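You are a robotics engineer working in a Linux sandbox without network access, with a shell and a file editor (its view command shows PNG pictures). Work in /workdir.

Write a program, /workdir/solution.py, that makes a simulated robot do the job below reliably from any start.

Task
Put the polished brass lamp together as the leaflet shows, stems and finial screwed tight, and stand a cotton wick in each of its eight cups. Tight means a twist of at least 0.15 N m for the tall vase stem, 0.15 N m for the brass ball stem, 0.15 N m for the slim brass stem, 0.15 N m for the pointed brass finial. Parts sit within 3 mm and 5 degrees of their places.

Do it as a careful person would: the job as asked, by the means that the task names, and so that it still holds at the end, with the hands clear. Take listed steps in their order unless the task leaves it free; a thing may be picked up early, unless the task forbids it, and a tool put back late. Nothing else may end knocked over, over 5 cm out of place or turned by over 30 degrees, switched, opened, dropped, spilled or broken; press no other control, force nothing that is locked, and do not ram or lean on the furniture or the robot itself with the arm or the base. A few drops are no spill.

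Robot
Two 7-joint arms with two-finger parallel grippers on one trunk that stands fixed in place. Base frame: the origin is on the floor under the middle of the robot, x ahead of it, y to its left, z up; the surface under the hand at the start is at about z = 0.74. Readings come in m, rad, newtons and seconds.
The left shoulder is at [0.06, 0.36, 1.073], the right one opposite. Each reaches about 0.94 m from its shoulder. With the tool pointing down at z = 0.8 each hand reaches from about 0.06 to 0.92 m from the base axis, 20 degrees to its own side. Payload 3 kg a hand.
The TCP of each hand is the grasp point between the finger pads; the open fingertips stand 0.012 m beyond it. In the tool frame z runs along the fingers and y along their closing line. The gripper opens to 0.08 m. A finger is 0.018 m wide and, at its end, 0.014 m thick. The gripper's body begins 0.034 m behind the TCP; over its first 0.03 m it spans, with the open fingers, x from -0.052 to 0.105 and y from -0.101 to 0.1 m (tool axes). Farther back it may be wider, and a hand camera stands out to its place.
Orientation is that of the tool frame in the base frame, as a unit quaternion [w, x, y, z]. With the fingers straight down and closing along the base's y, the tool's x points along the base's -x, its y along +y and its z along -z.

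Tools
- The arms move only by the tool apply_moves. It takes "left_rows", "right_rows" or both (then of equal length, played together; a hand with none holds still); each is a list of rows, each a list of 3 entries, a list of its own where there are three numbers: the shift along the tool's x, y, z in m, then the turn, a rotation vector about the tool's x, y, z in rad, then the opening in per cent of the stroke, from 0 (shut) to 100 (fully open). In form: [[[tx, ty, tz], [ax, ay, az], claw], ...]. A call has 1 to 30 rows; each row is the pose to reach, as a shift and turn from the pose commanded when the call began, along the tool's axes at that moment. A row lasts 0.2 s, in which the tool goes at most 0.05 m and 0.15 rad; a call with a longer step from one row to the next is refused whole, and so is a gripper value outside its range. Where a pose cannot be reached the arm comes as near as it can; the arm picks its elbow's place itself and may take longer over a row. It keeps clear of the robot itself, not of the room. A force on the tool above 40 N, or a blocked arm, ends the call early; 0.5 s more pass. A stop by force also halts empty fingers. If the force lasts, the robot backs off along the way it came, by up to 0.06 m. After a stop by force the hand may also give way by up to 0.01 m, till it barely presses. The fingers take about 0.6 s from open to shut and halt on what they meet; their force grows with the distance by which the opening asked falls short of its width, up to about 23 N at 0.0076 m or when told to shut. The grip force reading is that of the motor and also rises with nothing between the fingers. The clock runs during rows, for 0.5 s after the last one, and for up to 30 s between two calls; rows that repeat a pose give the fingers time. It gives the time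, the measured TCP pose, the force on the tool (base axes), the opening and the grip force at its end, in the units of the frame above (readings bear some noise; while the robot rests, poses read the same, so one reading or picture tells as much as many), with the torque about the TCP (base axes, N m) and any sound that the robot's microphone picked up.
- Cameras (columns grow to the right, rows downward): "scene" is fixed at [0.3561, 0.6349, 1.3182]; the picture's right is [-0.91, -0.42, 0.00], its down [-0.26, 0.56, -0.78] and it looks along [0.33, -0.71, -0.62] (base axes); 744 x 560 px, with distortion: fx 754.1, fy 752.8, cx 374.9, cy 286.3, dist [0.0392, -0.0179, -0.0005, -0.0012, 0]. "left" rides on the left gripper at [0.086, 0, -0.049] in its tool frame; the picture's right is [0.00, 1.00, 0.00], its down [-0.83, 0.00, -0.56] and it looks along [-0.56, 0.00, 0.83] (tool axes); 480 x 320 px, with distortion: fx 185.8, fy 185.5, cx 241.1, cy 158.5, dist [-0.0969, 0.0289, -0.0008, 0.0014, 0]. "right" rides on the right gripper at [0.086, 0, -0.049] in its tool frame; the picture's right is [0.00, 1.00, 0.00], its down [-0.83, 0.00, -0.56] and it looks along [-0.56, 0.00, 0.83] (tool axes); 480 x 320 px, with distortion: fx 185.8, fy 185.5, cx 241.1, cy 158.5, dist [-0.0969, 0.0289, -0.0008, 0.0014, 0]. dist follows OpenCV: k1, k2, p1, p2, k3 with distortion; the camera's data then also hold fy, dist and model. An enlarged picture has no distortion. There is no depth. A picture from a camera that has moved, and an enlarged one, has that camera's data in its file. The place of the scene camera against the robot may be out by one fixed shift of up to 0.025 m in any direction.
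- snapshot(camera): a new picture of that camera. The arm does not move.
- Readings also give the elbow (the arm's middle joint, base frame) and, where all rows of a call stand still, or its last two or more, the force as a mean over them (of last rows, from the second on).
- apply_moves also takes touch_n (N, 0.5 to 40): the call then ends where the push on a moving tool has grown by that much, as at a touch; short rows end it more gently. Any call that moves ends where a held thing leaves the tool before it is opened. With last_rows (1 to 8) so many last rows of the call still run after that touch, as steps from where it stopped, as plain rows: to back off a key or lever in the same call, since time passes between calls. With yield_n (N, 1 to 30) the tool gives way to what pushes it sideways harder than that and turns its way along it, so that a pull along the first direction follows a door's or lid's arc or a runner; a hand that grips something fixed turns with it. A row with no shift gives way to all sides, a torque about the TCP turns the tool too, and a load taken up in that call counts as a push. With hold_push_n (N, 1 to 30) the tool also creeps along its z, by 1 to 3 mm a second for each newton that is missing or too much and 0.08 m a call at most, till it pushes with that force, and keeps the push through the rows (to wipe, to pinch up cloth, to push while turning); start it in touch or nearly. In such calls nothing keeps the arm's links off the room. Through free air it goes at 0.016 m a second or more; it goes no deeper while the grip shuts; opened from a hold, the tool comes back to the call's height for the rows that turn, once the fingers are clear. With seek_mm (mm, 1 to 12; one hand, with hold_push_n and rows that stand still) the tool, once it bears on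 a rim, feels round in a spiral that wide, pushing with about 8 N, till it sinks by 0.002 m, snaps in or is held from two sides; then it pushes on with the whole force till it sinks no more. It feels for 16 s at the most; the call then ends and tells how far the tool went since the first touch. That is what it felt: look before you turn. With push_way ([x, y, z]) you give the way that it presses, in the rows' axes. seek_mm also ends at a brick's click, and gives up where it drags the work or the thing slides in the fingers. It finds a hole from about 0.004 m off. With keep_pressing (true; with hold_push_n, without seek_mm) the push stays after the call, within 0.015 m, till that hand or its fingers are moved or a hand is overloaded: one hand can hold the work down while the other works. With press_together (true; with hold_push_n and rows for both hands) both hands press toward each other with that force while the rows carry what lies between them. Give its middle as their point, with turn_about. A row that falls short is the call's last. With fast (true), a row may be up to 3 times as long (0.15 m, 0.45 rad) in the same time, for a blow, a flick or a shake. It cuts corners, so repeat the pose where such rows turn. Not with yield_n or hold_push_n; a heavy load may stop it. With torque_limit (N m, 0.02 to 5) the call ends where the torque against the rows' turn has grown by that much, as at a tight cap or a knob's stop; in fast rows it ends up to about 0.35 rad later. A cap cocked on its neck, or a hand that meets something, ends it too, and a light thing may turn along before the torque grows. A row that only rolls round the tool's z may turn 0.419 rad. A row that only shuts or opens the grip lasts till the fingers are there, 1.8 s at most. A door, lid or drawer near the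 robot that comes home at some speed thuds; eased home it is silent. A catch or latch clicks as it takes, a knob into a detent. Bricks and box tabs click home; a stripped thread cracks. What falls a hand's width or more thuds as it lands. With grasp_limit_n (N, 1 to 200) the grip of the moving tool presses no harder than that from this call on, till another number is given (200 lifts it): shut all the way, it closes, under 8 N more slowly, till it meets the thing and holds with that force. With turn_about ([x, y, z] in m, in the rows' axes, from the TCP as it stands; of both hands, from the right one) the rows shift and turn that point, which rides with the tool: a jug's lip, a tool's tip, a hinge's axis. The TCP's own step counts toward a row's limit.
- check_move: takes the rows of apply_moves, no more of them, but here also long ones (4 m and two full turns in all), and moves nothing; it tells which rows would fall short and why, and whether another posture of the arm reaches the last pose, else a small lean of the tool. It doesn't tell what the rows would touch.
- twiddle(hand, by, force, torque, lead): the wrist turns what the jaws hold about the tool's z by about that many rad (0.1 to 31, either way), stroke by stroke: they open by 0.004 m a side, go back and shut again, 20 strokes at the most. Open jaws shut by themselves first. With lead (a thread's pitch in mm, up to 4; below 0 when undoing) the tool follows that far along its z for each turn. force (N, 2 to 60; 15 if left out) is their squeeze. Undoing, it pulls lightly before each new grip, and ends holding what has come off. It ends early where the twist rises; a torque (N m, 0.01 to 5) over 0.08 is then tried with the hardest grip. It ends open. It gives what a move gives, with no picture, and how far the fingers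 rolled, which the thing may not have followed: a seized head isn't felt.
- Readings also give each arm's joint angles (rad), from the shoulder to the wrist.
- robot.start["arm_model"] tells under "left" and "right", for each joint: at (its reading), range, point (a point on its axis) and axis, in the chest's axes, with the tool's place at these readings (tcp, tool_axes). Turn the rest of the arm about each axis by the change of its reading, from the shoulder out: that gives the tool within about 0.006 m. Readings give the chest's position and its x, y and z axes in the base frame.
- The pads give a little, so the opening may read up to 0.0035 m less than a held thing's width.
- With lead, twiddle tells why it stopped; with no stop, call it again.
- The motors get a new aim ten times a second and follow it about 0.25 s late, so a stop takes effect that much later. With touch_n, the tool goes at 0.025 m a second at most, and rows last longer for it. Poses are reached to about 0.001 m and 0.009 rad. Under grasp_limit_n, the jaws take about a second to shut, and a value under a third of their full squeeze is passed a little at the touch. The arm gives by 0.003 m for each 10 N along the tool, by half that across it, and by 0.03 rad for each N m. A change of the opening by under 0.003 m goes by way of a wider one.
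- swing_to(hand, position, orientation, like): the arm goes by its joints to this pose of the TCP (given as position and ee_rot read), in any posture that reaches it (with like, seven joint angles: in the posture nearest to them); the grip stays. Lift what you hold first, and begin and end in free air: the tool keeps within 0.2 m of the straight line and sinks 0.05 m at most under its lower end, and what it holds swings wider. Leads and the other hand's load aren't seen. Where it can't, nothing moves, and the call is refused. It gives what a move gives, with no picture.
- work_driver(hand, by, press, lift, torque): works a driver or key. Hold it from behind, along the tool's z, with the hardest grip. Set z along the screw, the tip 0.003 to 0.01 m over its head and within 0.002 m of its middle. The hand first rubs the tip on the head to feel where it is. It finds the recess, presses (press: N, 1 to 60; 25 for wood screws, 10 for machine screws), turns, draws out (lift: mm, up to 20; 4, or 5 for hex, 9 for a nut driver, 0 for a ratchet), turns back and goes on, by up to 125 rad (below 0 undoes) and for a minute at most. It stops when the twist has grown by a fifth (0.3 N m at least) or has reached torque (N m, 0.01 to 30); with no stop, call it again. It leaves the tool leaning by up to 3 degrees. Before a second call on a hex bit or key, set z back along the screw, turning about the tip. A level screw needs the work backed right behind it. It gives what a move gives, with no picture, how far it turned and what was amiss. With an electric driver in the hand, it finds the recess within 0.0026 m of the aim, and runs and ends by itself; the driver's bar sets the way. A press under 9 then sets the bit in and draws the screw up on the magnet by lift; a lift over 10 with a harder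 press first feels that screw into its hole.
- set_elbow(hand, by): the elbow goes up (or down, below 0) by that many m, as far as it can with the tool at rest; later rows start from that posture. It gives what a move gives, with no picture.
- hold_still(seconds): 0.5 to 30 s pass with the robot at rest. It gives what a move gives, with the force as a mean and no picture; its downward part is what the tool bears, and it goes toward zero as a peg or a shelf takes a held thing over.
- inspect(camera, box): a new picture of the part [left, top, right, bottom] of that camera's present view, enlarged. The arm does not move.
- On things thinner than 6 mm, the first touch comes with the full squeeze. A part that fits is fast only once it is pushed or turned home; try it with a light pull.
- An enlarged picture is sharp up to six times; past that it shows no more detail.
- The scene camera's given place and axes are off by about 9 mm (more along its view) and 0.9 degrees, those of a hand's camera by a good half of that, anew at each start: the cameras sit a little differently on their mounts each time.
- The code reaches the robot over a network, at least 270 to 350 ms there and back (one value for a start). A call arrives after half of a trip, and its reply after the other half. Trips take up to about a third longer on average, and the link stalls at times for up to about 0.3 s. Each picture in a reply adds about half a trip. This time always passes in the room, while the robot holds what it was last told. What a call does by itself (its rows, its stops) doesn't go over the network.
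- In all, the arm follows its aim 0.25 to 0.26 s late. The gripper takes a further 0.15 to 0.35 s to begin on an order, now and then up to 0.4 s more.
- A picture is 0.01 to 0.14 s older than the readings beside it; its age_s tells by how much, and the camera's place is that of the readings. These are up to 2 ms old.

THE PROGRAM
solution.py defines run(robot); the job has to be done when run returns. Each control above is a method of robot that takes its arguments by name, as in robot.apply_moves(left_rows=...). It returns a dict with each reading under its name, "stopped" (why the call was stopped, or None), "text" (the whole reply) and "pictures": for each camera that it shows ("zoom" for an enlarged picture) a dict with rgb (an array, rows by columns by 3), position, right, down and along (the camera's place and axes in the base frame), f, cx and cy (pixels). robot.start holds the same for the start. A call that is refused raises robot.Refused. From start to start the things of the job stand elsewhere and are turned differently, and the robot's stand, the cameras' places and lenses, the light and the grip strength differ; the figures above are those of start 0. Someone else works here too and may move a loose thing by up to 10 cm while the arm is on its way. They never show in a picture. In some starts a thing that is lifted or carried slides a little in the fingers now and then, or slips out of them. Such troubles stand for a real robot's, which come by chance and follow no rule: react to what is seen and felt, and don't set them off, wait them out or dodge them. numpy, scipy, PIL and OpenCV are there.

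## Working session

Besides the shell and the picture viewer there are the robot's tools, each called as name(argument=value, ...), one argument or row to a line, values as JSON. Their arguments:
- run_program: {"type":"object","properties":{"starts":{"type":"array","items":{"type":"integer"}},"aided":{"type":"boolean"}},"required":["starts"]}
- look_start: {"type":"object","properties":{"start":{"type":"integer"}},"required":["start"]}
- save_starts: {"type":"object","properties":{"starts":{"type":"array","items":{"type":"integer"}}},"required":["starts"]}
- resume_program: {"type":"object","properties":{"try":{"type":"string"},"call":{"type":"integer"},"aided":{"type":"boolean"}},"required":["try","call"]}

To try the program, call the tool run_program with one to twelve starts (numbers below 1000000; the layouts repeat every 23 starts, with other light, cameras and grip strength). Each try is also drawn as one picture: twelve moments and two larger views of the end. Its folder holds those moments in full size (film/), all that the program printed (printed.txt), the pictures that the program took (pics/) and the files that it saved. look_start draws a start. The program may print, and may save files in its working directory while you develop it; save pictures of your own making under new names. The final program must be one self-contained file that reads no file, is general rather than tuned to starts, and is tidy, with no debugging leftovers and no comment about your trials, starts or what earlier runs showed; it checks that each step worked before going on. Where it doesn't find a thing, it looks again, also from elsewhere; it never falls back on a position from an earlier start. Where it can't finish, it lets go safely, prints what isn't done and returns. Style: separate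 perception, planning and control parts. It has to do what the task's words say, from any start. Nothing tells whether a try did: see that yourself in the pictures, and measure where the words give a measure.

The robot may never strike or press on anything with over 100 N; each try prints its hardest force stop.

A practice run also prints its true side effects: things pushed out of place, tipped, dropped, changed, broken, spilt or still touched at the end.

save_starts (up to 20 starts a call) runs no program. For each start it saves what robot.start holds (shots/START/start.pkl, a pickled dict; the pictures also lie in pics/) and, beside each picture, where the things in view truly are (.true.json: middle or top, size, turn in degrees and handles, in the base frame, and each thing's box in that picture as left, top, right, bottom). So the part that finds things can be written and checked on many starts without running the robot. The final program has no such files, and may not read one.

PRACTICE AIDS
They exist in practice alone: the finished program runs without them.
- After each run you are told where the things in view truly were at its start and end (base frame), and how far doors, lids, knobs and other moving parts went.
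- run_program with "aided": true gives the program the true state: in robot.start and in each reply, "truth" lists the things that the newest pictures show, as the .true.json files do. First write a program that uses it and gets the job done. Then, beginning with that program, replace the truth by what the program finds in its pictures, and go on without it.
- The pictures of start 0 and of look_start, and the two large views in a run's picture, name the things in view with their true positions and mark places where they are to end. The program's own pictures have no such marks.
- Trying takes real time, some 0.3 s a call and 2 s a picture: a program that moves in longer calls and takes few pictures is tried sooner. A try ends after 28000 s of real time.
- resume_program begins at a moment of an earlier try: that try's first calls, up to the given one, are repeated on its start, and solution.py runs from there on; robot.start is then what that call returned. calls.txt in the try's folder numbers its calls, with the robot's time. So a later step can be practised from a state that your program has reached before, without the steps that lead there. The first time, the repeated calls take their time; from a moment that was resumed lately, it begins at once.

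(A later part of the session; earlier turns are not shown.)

View /workdir/tmp/sheet.png

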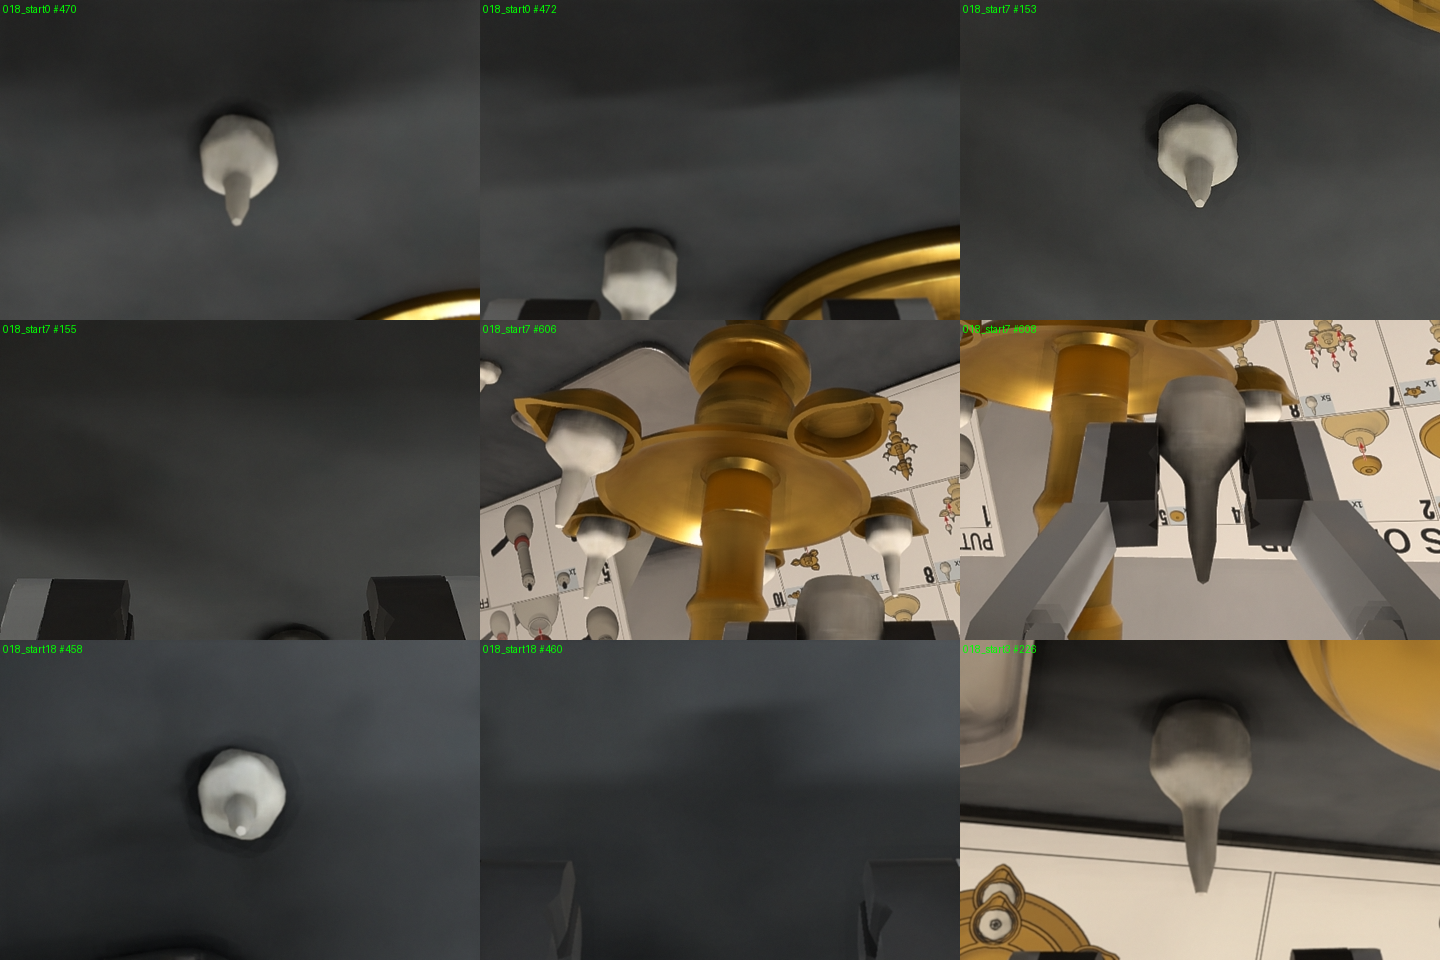

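```bash
cd /workdir && wc -l src/* && cat dev/build.sh && cat src/r_work.py
```

```text
    85 src/a_head.py
   180 src/b_parts.py
   251 src/c_view.py
   327 src/d_find.py
    40 src/e_calib.py
   177 src/f_stereo.py
   150 src/h_arm.py
   164 src/i_space.py
   447 src/j_plan.py
   236 src/m_hand.py
   196 src/p_scout.py
   281 src/r_work.py
   266 src/s_job.py
  2800 total
#!/bin/bash
# build.sh [extra dev files]: dev build with the recorder; build.sh final: the clean file
cd /workdir
if [ "$1" = final ]; then cat src/*.py > solution.py; else cat src/*.py "$@" dev/hook.py > solution.py; fi
python -m py_compile solution.py && wc -l solution.py


SEATED = 0.18
TWISTS = (0.25, 0.21, 0.18, 0.16)


class HoleSearch:
    """A belief about where a stud's tip truly is. A bore's mouth is a cone, so the nearer a miss, the deeper it ends."""

    MOUTH, CATCH = 2.6 * MM, 0.75 * MM

    def __init__(self, tip):
        steps = np.linspace(-4, 4, 41) * MM
        offsets = np.array([(x, y, 0) for x in steps for y in steps])
        spread = np.linalg.norm(offsets, axis=1) / MM
        self.places, self.heights = tip + offsets, tip[2] + steps
        self.belief = np.outer(np.exp(-0.5 * (spread / 0.7) ** 2) + 0.05 * np.exp(-0.5 * (spread / 1.7) ** 2),
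                               np.exp(-0.5 * (steps / MM - 0.3) ** 2))

    def catches(self, aims):
        return np.exp(-(apart(aims[..., None, :], self.places) / self.CATCH) ** 3)

    def best(self):
        return self.places[(self.catches(self.places) @ self.belief.sum(1)).argmax()]

    def missed(self, base):
        """Take in where the part's base was stopped."""
        sinks = np.maximum(self.MOUTH - apart(self.places, base), 0)
        errors = base[2] + sinks[:, None] - self.heights
        self.belief *= (1 - 0.85 * self.catches(base))[:, None] * (np.exp(-0.5 * (errors / (0.3 * MM)) ** 2) + 0.05)
        self.belief /= self.belief.sum()


class Worker:
    """The skills of a hand with one part: taking it, standing it, putting it on the stud and screwing it."""

    def __init__(self, hand, bench):
        self.hand, self.bench = hand, bench
        self.hold_seen = True

    def sight(self, thing, reach):
        """Look closely at a thing and correct its pose. Gives the picture."""
        view = self.hand.zoom_on([thing], reach + 5 * MM)
        pose, support = locate(thing, view, reach, self.bench.hiding(thing))
        note("sight", thing, pose, support)
        if support < enough(thing.part):
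            raise Lost(thing, "is not where it was")
        self.bench.place(thing, pose)
        return view

    def glimpse(self, thing, reach):
        """Like a sight, but it may come to nothing where something is in the way. Gives the pictures that show it."""
        try:
            return [self.sight(thing, reach)]
        except Lost:
            if self.bench.space().sees(self.hand.preview().pose.at, thing) > 6 * MM:
                raise
            return []

    def take(self, thing, grasp):
        """Pick up a thing, looking at it again on the way down."""
        hand, hold, planned = self.hand, grasp.hold, replace(thing)

        def over(height):
            if np.linalg.norm(thing.ends - planned.ends, axis=1).max() > 5 * MM:
                raise Shifted(f"the {thing.part.name} is off the place that was planned for")
            return grasp.pose.shifted(thing.middle - planned.middle + UP * height)

        def descend(height):
            if hand.feel(over(height), 6) and hand.pose.at[2] > over(height + 3 * MM).at[2]:
                raise Missed(thing, "could not be got at")

        hand.opening = hold.gap
        hand.enter(grasp.pose, UP * grasp.lift, self.bench.space())
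        views = self.glimpse(thing, 0.02)
        descend(0.036)
        views += self.glimpse(thing, 6 * MM if views else 0.012)
        if len(views) == 2:
            thing.pose = triangulate(thing, views, self.bench.hiding(thing))
        note("both", thing, thing.pose)
        descend(0.0)
        hand.grip(0, grasp_limit_n=8 if thing.part is WICK else 200)
        if not -4.5 * MM < hand.width - hold.width < 5 * MM:
            hand.grip(hold.gap)
            raise Missed(thing, "did not come between the fingers")
        hand.take_up(thing, hold, hold.after if hold.thin and not thing.fallen else self.measure_hold(thing))
        hand.source = hand.aim
        note("held", thing, hand.held)
        hand.move(hand.aim.shifted(UP * 0.008), pace=0.004)
        hand.withdraw(0.02)

    def measure_hold(self, thing):
        """The pose in the tool's frame of a thing that is gripped but still rests where it was."""
        view = self.hand.zoom_on([thing], 6 * MM)
        pose, support = fit(thing.model, [view], SLIDING, 2.5 * MM, self.bench.hiding(thing), thing.part.balance)
        note("gripped", thing, pose, support)
        tool = self.hand.tool_in(view)
        if support < (0.6 if thing.part is WICK else 0.35):
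            pose = thing.pose.shifted(-tool.axes[:, 1] * tool.inward(thing.middle)[1] * (1, 1, 0))
        return tool.inverse() @ pose

    def check_hold(self):
        """See whether the part has slid in the fingers, and note how it sits now. Tells whether it has."""
        hand, thing = self.hand, self.hand.load
        view = hand.zoom_on([thing], 0.012)
        pose, support, before = refit_held(thing, hand.tool_in(view), view, hand.hold.thin)
        shift = np.linalg.norm(Thing(thing.part, pose).ends - thing.ends, axis=1).max()
        note("hold", thing, pose, support, before, shift, hand.tool_in(view).inverse() @ pose)
        self.hold_seen = max(support, before) > 0.3
        slid = self.hold_seen and shift > MM and support > before + 0.1
        if slid:
            hand.take_up(thing, hand.hold, hand.tool_in(view).inverse() @ pose)
        return slid

    def carry_to(self, spot, aside=0.0):
        """Carry the part to over a spot. Gives the tool pose that sets it there."""
        hand, thing = self.hand, self.hand.load
        for _ in range(4):
            pose = footing(hand.arm, thing.part, spot, hand.held, hand.hold.gap)[1]
            if pose is None:
                raise NoWay(f"the {thing.part.name} can't be set down as it is held")
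            hand.enter(pose, UP * spot.lift - aside * pose.axes[:, 0], self.bench.space([thing]), 0.025)
            if not self.check_hold():
                return pose
        raise Trouble(f"the {thing.part.name} keeps sliding in the fingers")

    def carry_to_lamp(self, spot, top, aside=0.0):
        """Carry the part to over a spot on this part of the lamp. Gives its yaw there, and a picture of the lamp."""
        yaw = (self.carry_to(spot, aside) @ self.hand.held).yaw
        if not self.hold_seen:
            raise Trouble(f"the {self.hand.load.part.name} can't be made out in the fingers")
        before = top.pose.at
        view = self.sight(top, 8 * MM)
        if apart(top.pose.at, before) > 6 * MM:
            raise Shifted("the lamp has moved")
        return yaw, view

    def tool_for(self, base, yaw):
        return upright(*base, yaw) @ self.hand.held.inverse()

    def lower(self, height, force, step):
        """Lower the part's base to this height. Tells whether it met something on the way."""
        return self.hand.feel(self.hand.aim.shifted(UP * (height - self.hand.load.pose.at[2])), force, step)

    def let_go(self):
        hand = self.hand
        hand.load = None
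        hand.grip(hand.hold.gap)

    def stand(self, spot):
        """Set the part down on the table. A wick is too light and soft to be felt landing."""
        hand, thing = self.hand, self.hand.load
        pose = self.carry_to(spot)
        depth = -0.3 * MM if thing.part is WICK and self.hold_seen else 5 * MM
        hand.move(pose.shifted(UP * 0.045), pace=0.02)
        if not hand.feel(pose.shifted(UP * 0.007), 4):
            hand.feel(pose.shifted(-UP * depth), 3.5, 1.2 * MM)
        elif self.hold_seen:
            self.bench.taken.append(spot.pose.at)
            raise Trouble(f"something stands where the {thing.part.name} was to go")
        self.let_go()
        thing.pose = upright(*spot.pose.at, thing.pose.yaw)
        hand.withdraw()
        self.glimpse(thing, 0.012)

    def put_back(self):
        """Leave the part where it was taken from."""
        hand = self.hand
        hand.enter(hand.source, UP * 0.06, self.bench.space([hand.load]), 0.025)
        hand.feel(hand.source, 4)
        self.let_go()
        hand.withdraw()

    def stud_place(self, view):
        """Where the tip of the lamp's stud is. A loose part round it may be off its middle."""
        lamp = self.bench.lamp
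        if lamp.stem is not lamp.parts[-1]:
            pose, _ = fit(lamp.stem.model, [view], SLIDING[:2] * 0.06, MM, self.bench.hiding(lamp.stem))
            lamp.place(lamp.stem, pose)
        return lamp.tip

    def find_stud(self, tip, yaw):
        """Dab the part lightly on the stud's tip till its bore goes over it."""
        hand, thing = self.hand, self.hand.load
        search = HoleSearch(tip)
        hand.move(self.tool_for(tip + UP * 0.025, yaw), pace=0.015)
        self.check_hold()
        for attempt in range(30):
            hand.move(self.tool_for(search.best() + UP * 3.5 * MM, yaw), pace=0.008)
            blocked = self.lower(tip[2] - 4 * MM, 2.5, 0.8 * MM)
            note("peck", blocked, thing.pose.at - tip)
            if not blocked or thing.pose.at[2] < tip[2] - 2.7 * MM:
                return
            search.missed(thing.pose.at)
            hand.move(hand.aim.shifted(UP * 4 * MM), pace=0.004)
            if attempt % 3 == 0:
                self.check_hold()
        raise Trouble(f"the {thing.part.name} does not go over the stud")

    def mount(self, spot):
        """Lower the part over the lamp's stud till it rests on the part below or on its thread, and leave it there."""
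        hand, thing, lamp = self.hand, self.hand.load, self.bench.lamp
        yaw, view = self.carry_to_lamp(spot, lamp.parts[-1], 0.03 if thing.part.cups else 0.0)
        self.find_stud(self.stud_place(view), yaw)
        rest = lamp.perch(thing.part)
        for force in (5, 8):
            self.lower(rest[2] - 2.5 * MM, force, 2 * MM)
            note("rest", thing.pose.at - lamp.tip, thing.pose.at[2] - rest[2])
            if thing.pose.at[2] < rest[2] + 2.5 * MM:
                break
        else:
            raise Trouble(f"the {thing.part.name} sticks on the stud")
        self.let_go()
        self.bench.put_on(thing, thing.pose.yaw)
        hand.withdraw()
        self.sight(thing, 4 * MM)

    def turn_top(self, by, twist, squeeze=60):
        """Set the hand squarely round the lamp's top part and turn it. Tells whether the twist rose as high as asked."""
        hand, lamp = self.hand, self.bench.lamp
        top = lamp.parts[-1]
        axes = hand_axes(hand.arm.yaw_and_lean(hand.aim)[0])
        hand.feel(Pose(top.pose.outward(UP * top.part.grip_height), axes), 6, 2.5 * MM)
        rolled, risen = hand.twiddle(by=by, force=squeeze, torque=twist, lead=float(np.copysign(top.part.lead, by)))
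        turns = np.clip(np.copysign(rolled, by) / (2 * np.pi), lamp.turns_left - top.part.turns, lamp.turns_left)
        top.pose = top.pose.shifted(-UP * turns * top.part.lead * MM)
        return risen

    def screw(self, grasp):
        """Run the lamp's top part down its thread and tighten it as far as the fingers can."""
        hand, lamp = self.hand, self.bench.lamp
        top = lamp.parts[-1]
        hand.opening = grasp.hold.gap
        hand.enter(grasp.pose, UP * grasp.lift, self.bench.space())
        runs = [(15, 15)] * (top.part.turns // 3) + [(9, 60)] * 2
        seated = any(self.turn_top(by, SEATED, squeeze) for by, squeeze in runs)
        if lamp.turns_left > 1:
            self.turn_top(2 * np.pi * (lamp.turns_left - top.part.turns) - 1, 1.0)
            hand.grip(grasp.hold.gap)
            raise Trouble(f"the {top.part.name} went askew on its thread")
        top.pose = top.pose.shifted(-UP * lamp.turns_left * top.part.lead * MM)
        if any(self.turn_top(1, twist) for twist in TWISTS if twist > SEATED or not seated) or seated:
            lamp.tight.add(top.part)
        note("screwed", top, seated, top.part in lamp.tight)
        hand.grip(grasp.hold.gap)
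        hand.withdraw()
        self.sight(top, 4 * MM)

    def set_wick(self, spot, dish, cup):
        """Stand the wick in a cup."""
        hand, wick = self.hand, self.hand.load
        yaw, _ = self.carry_to_lamp(spot, dish)
        hand.move(self.tool_for(dish.floor_of(cup) + UP * 0.02, yaw), pace=0.015)
        self.check_hold()
        floor = cup_floor(dish, cup, hand.zoom(dish.floor_of(cup), 0.022), self.bench.hiding(dish))
        note("floor", floor - dish.floor_of(cup))
        correction = np.zeros(3)
        for _ in range(5):
            hand.move(*(self.tool_for(floor + correction + UP * height, yaw) for height in (0.013, 0.008)), pace=0.008)
            error = (wick.pose.at - floor) * (1, 1, 0)
            if np.linalg.norm(error) < 0.8 * MM:
                break
            correction -= 0.5 * error
        self.lower(floor[2] + 0.8 * MM, 3, 1.5 * MM)
        note("cup", wick.pose.at - floor)
        if wick.pose.at[2] > floor[2] + 4 * MM:
            raise Trouble("the wick does not go into its cup")
        self.let_go()
        wick.pose = Pose(floor)
        self.bench.forget(wick)
        self.bench.lamp.wicks[dish, cup] = wick
        hand.withdraw()

    def wick_astray(self, dish, cup, tolerance):
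        """Look at the wick in a cup. Tells whether it leans or is off the cup's middle."""
        wick = self.bench.lamp.wicks[dish, cup]
        view = self.sight(wick, 6 * MM)
        offset = apart(wick.pose.at, cup_floor(dish, cup, view, self.bench.hiding(dish)))
        lean = lean_of(wick, view, self.bench.hiding(wick))
        note("wick", offset, lean)
        return offset > tolerance or lean > 0.1
```

```bash
cd /workdir && cat src/s_job.py
```

```text
# --------------------------------------------------------------------------
# The job
# --------------------------------------------------------------------------

class Job:
    """Chooses the next step from what is known of the table, and deals with steps that go wrong."""

    PATIENCE = 30

    def __init__(self, robot):
        self.robot = robot
        readings = dict(robot.start)
        self.hands = {side: Hand(robot, side, readings) for side in SIDES}
        self.bench = Bench(Clutter())
        self.scout = Scout(self.hands, self.bench)
        self.origin = self.destination = None
        self.vetted, self.lost, self.unchecked = set(), [], []
        self.tries = Counter()

    @property
    def foot(self):
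        return self.bench.lamp.parts[0]

    @property
    def site(self):
        """Where the lamp is to be built."""
        return self.foot.pose.at if self.destination is None else self.destination

    @property
    def planned_lamp(self):
        return self.bench.lamp if self.destination is None else Lamp([Thing(FOOT, Pose(self.destination))])

    def worker(self, arm):
        return Worker(self.scout.call(arm), self.bench)

    def choose_site(self):
        """Choose where to build. Once a part is on the foot, the lamp stays where it is."""
        self.origin, site = self.foot.pose.at, self.bench.choose_site()
        movable = len(self.bench.lamp.parts) == 1 and self.tries[self.foot] < 4
        self.destination = site if movable and apart(site, self.origin) > 5 * MM else None
        self.vetted.clear()

    def shift(self, thing, grasp, target):
        note("SHIFT", thing, grasp.arm.side, grasp.hold.pitch, grasp.hold.width, grasp.cost, target.pose.at)
        self.tries[thing] += 1
        worker = self.worker(grasp.arm)
        worker.take(thing, grasp)
        worker.stand(target)

    def settle_foot(self):
        """Carry the foot to the site, or else build where it stands."""
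        bench, target = self.bench, self.bench.spot_for(self.foot, self.site)
        free = all(apart(thing.middle, self.site) > FOOT.radius + thing.part.radius + 4 * MM for thing in bench.loose)
        grasp = find_grasp(FOOT, bench.spot_of(self.foot), target) if free and self.tries[self.foot] < 4 else None
        if grasp:
            self.shift(self.foot, grasp, target)
        else:
            self.vetted.clear()
        self.origin, self.destination = self.foot.pose.at, None

    def relocate(self, thing, urgent):
        """Move a thing to a handy place, or first a neighbour that is in the way. Tells whether there was a way."""
        bench, lamp = self.bench, self.planned_lamp

        def handy(place, moved=thing):
            return bench.handy(moved, lamp, place) and (moved is thing or apart(place, thing.middle) > 0.18)

        options = [(thing, handy, 0.0)]
        if not bench.ways_to_lift(thing)[1]:
            options += [(other, partial(handy, moved=other), 0.0) for other in bench.blockers(thing)]
        options += [(thing, handy, give) for give in (5 * MM, 0.01)]
        if urgent or thing.fallen:
            options += [(thing, lambda place: apart(place, thing.pose.at) > 0.05, give) for give in (0.0, 0.01, 0.016)]
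        for moved, suits, give in options:
            plan = bench.plan_shift(moved, self.site, suits, give) if self.tries[moved] < 6 else None
            if plan:
                self.shift(moved, *plan)
                return True
        return False

    def vet(self, thing):
        """Move a thing now if it would be hard to take when its turn comes."""
        if self.bench.handy(thing, self.planned_lamp) or self.tries[thing] >= 3 or not self.relocate(thing, False):
            self.vetted.add(thing)

    def park(self, hand):
        """Stand what a hand holds on a free place, or else put it back."""
        bench, thing = self.bench, hand.load
        worker = self.worker(hand.arm)
        worker.check_hold()
        self.vetted.discard(thing)
        for place in bench.parking_places(thing, self.site, [hand.arm]):
            spot = bench.spot_for(thing, place)
            if footing(hand.arm, thing.part, spot, hand.held, hand.hold.gap)[1]:
                return worker.stand(spot)
        return worker.put_back()

    def add_part(self, part):
        bench = self.bench
        thing = next((thing for thing in bench.loose if thing.part is part), None)
        if thing is None:
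            raise Hopeless(f"the {part.name} was not found")
        target = bench.seat_for(thing)
        grasp = None if thing.fallen else find_grasp(part, bench.spot_of(thing), target)
        if grasp:
            note("PART", thing, grasp.arm.side, grasp.cost)
            worker = self.worker(grasp.arm)
            worker.take(thing, grasp)
            worker.mount(target)
        elif not self.relocate(thing, True):
            raise Hopeless(f"the {part.name} can't be got at")

    def set_anew(self, top):
        """Have the lamp's top part lifted off and put on again, if a hand can do that."""
        self.tries[top.part] += 1
        bench = self.bench
        bench.loose.append(bench.lamp.parts.pop())
        self.vetted.add(top)
        if find_grasp(top.part, bench.spot_of(top), bench.seat_for(top)) is None:
            bench.put_on(top, top.pose.yaw)

    def tighten(self, top):
        """Screw the lamp's top part tight. The dish under it may turn along, so that has to be looked at afterwards."""
        lamp = self.bench.lamp
        grasp = min(map(self.bench.screwing_grasp, ARMS.values()),
                    key=lambda grasp: grasp.cost + 3 * apart(self.hands[grasp.arm.side].aim.at, top.pose.at))
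        self.tries[top.part] += 1
        self.unchecked = lamp.dishes + list(lamp.wicks) * (top.part is SLIM)
        if grasp.cost < np.inf:
            self.worker(grasp.arm).screw(grasp)

    def add_wick(self, dish, cup):
        """Fill a cup with the nearest wick that can be brought there. One that is astray in it is set right."""
        bench, floor = self.bench, dish.floor_of(cup)
        wicks = sorted((thing for thing in bench.loose if thing.part is WICK),
                       key=lambda wick: np.linalg.norm(wick.middle - floor))
        wicks = [wick for wick in wicks[:1] if np.linalg.norm(wick.middle - floor) < 0.035] or wicks
        for wick in wicks:
            target = bench.cup_for(wick, dish, cup)
            grasp = None if wick.fallen else find_grasp(WICK, bench.spot_of(wick), target)
            if grasp:
                note("WICK", wick, grasp.arm.side, grasp.hold.pitch, grasp.cost)
                worker = self.worker(grasp.arm)
                worker.take(wick, grasp)
                self.tries[dish, cup] += 1
                worker.set_wick(target, dish, cup)
                if len(bench.lamp.wicks) == ALL_PARTS.count(WICK):
                    self.unchecked = bench.lamp.dishes + list(bench.lamp.wicks)
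                if worker.wick_astray(dish, cup, 2 * MM):
                    self.redo(dish, cup)
                return
        if not any(self.relocate(wick, True) for wick in wicks):
            self.tries[dish, cup] = self.PATIENCE

    def redo(self, dish, cup):
        """Have a wick that is astray in its cup set anew, if a hand can get at it."""
        bench, wick = self.bench, self.bench.lamp.wicks[dish, cup]
        if self.tries[dish, cup] < 3 and find_grasp(WICK, bench.spot_of(wick), bench.cup_for(wick, dish, cup)):
            bench.forget(wick)
            bench.loose.append(wick)
            self.vetted.add(wick)

    def check(self, item):
        """Look at a dish of the lamp, or at the wick in one of its cups."""
        lamp = self.bench.lamp
        if item in lamp.parts and not self.scout.confirm(item):
            raise Lost(item, "can't be made out")
        if item in lamp.wicks:
            wick, seen = lamp.wicks[item], False
            for hand in self.scout.visit(self.bench.vantages(wick, 3)):
                with suppress(Lost):
                    if not Worker(hand, self.bench).wick_astray(*item, 3 * MM):
                        return
                    seen = True
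            if not seen:
                raise Lost(wick, "can't be made out in its cup")
            self.redo(*item)

    def step(self):
        """Take the next step. Tells whether there was one."""
        bench, lamp, top = self.bench, self.bench.lamp, self.bench.lamp.parts[-1]
        laden = [hand for hand in self.hands.values() if hand.load]
        unvetted = [thing for thing in bench.loose if thing not in self.vetted]
        cups = [cup for cup in lamp.empty_cups if self.tries[cup] < 6]
        if self.lost:
            self.scout.find_again(self.lost.pop())
        elif laden:
            self.park(laden[0])
        elif self.origin is None or apart(self.foot.pose.at, self.origin) > 0.02:
            self.choose_site()
        elif unvetted:
            self.vet(min(unvetted, key=lambda thing: apart(thing.pose.at, self.site)))
        elif self.destination is not None:
            self.settle_foot()
        elif top.part.lead and top.part not in lamp.tight and self.tries[top.part] < 3:
            self.tighten(top)
        elif self.unchecked:
            self.check(self.unchecked.pop(0))
        elif cups:
            self.add_wick(*cups[0])
        elif top.part is DISH3 and abs(lamp.twist) > 0.055 and self.tries[DISH3] < 2:
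            self.set_anew(top)
        elif lamp.next_part:
            self.add_part(lamp.next_part)
        else:
            return False
        return True

    def recover(self, trouble):
        """Back out of a step that went wrong."""
        note("TROUBLE", type(trouble).__name__, trouble)
        if isinstance(trouble, Lost):
            self.lost.append(trouble.thing)
        for hand in self.hands.values():
            if hand.task and type(trouble) not in (Shifted, Lost):
                self.bench.shunned.append((hand.arm, hand.task))
            try:
                hand.withdraw()
            except Lost as slip:
                self.lost.append(slip.thing)

    def build(self):
        for _ in range(self.PATIENCE):
            try:
                while self.step():
                    pass
                return
            except Hopeless:
                raise
            except (Trouble, self.robot.Refused) as trouble:
                self.recover(trouble)
        raise Hopeless("too many steps went wrong")

    def stand_clear(self):
        """Put down what is still held, and take both hands away."""
        for hand in self.hands.values():
            with suppress(Trouble, self.robot.Refused):
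                hand.withdraw()
                if hand.load:
                    self.park(hand)
            with suppress(Trouble, self.robot.Refused):
                hand.withdraw()
                self.scout.rest(hand)

    def undone(self):
        """List what is not done."""
        lamp = self.bench.lamp
        faults = [f"the {part.name} is not on the lamp" for part in BRASS_PARTS[max(len(lamp.parts), 1):]]
        faults += [f"the {thing.part.name} is not known to be tight" for thing in lamp.parts
                   if thing.part.lead and thing.part not in lamp.tight]
        empty = ALL_PARTS.count(WICK) - len(lamp.wicks)
        return faults + [f"{empty} of the cups have no wick"] * (empty > 0)


def run(robot):
    job = Job(robot)
    try:
        job.scout.survey()
        job.build()
    except (Trouble, robot.Refused) as trouble:
        print(f"Stopped: {trouble}.")
    job.stand_clear()
    faults = job.undone()
    print(f"Not done: {'; '.join(faults)}." if faults else "The lamp is together and has a wick in each cup.")
```

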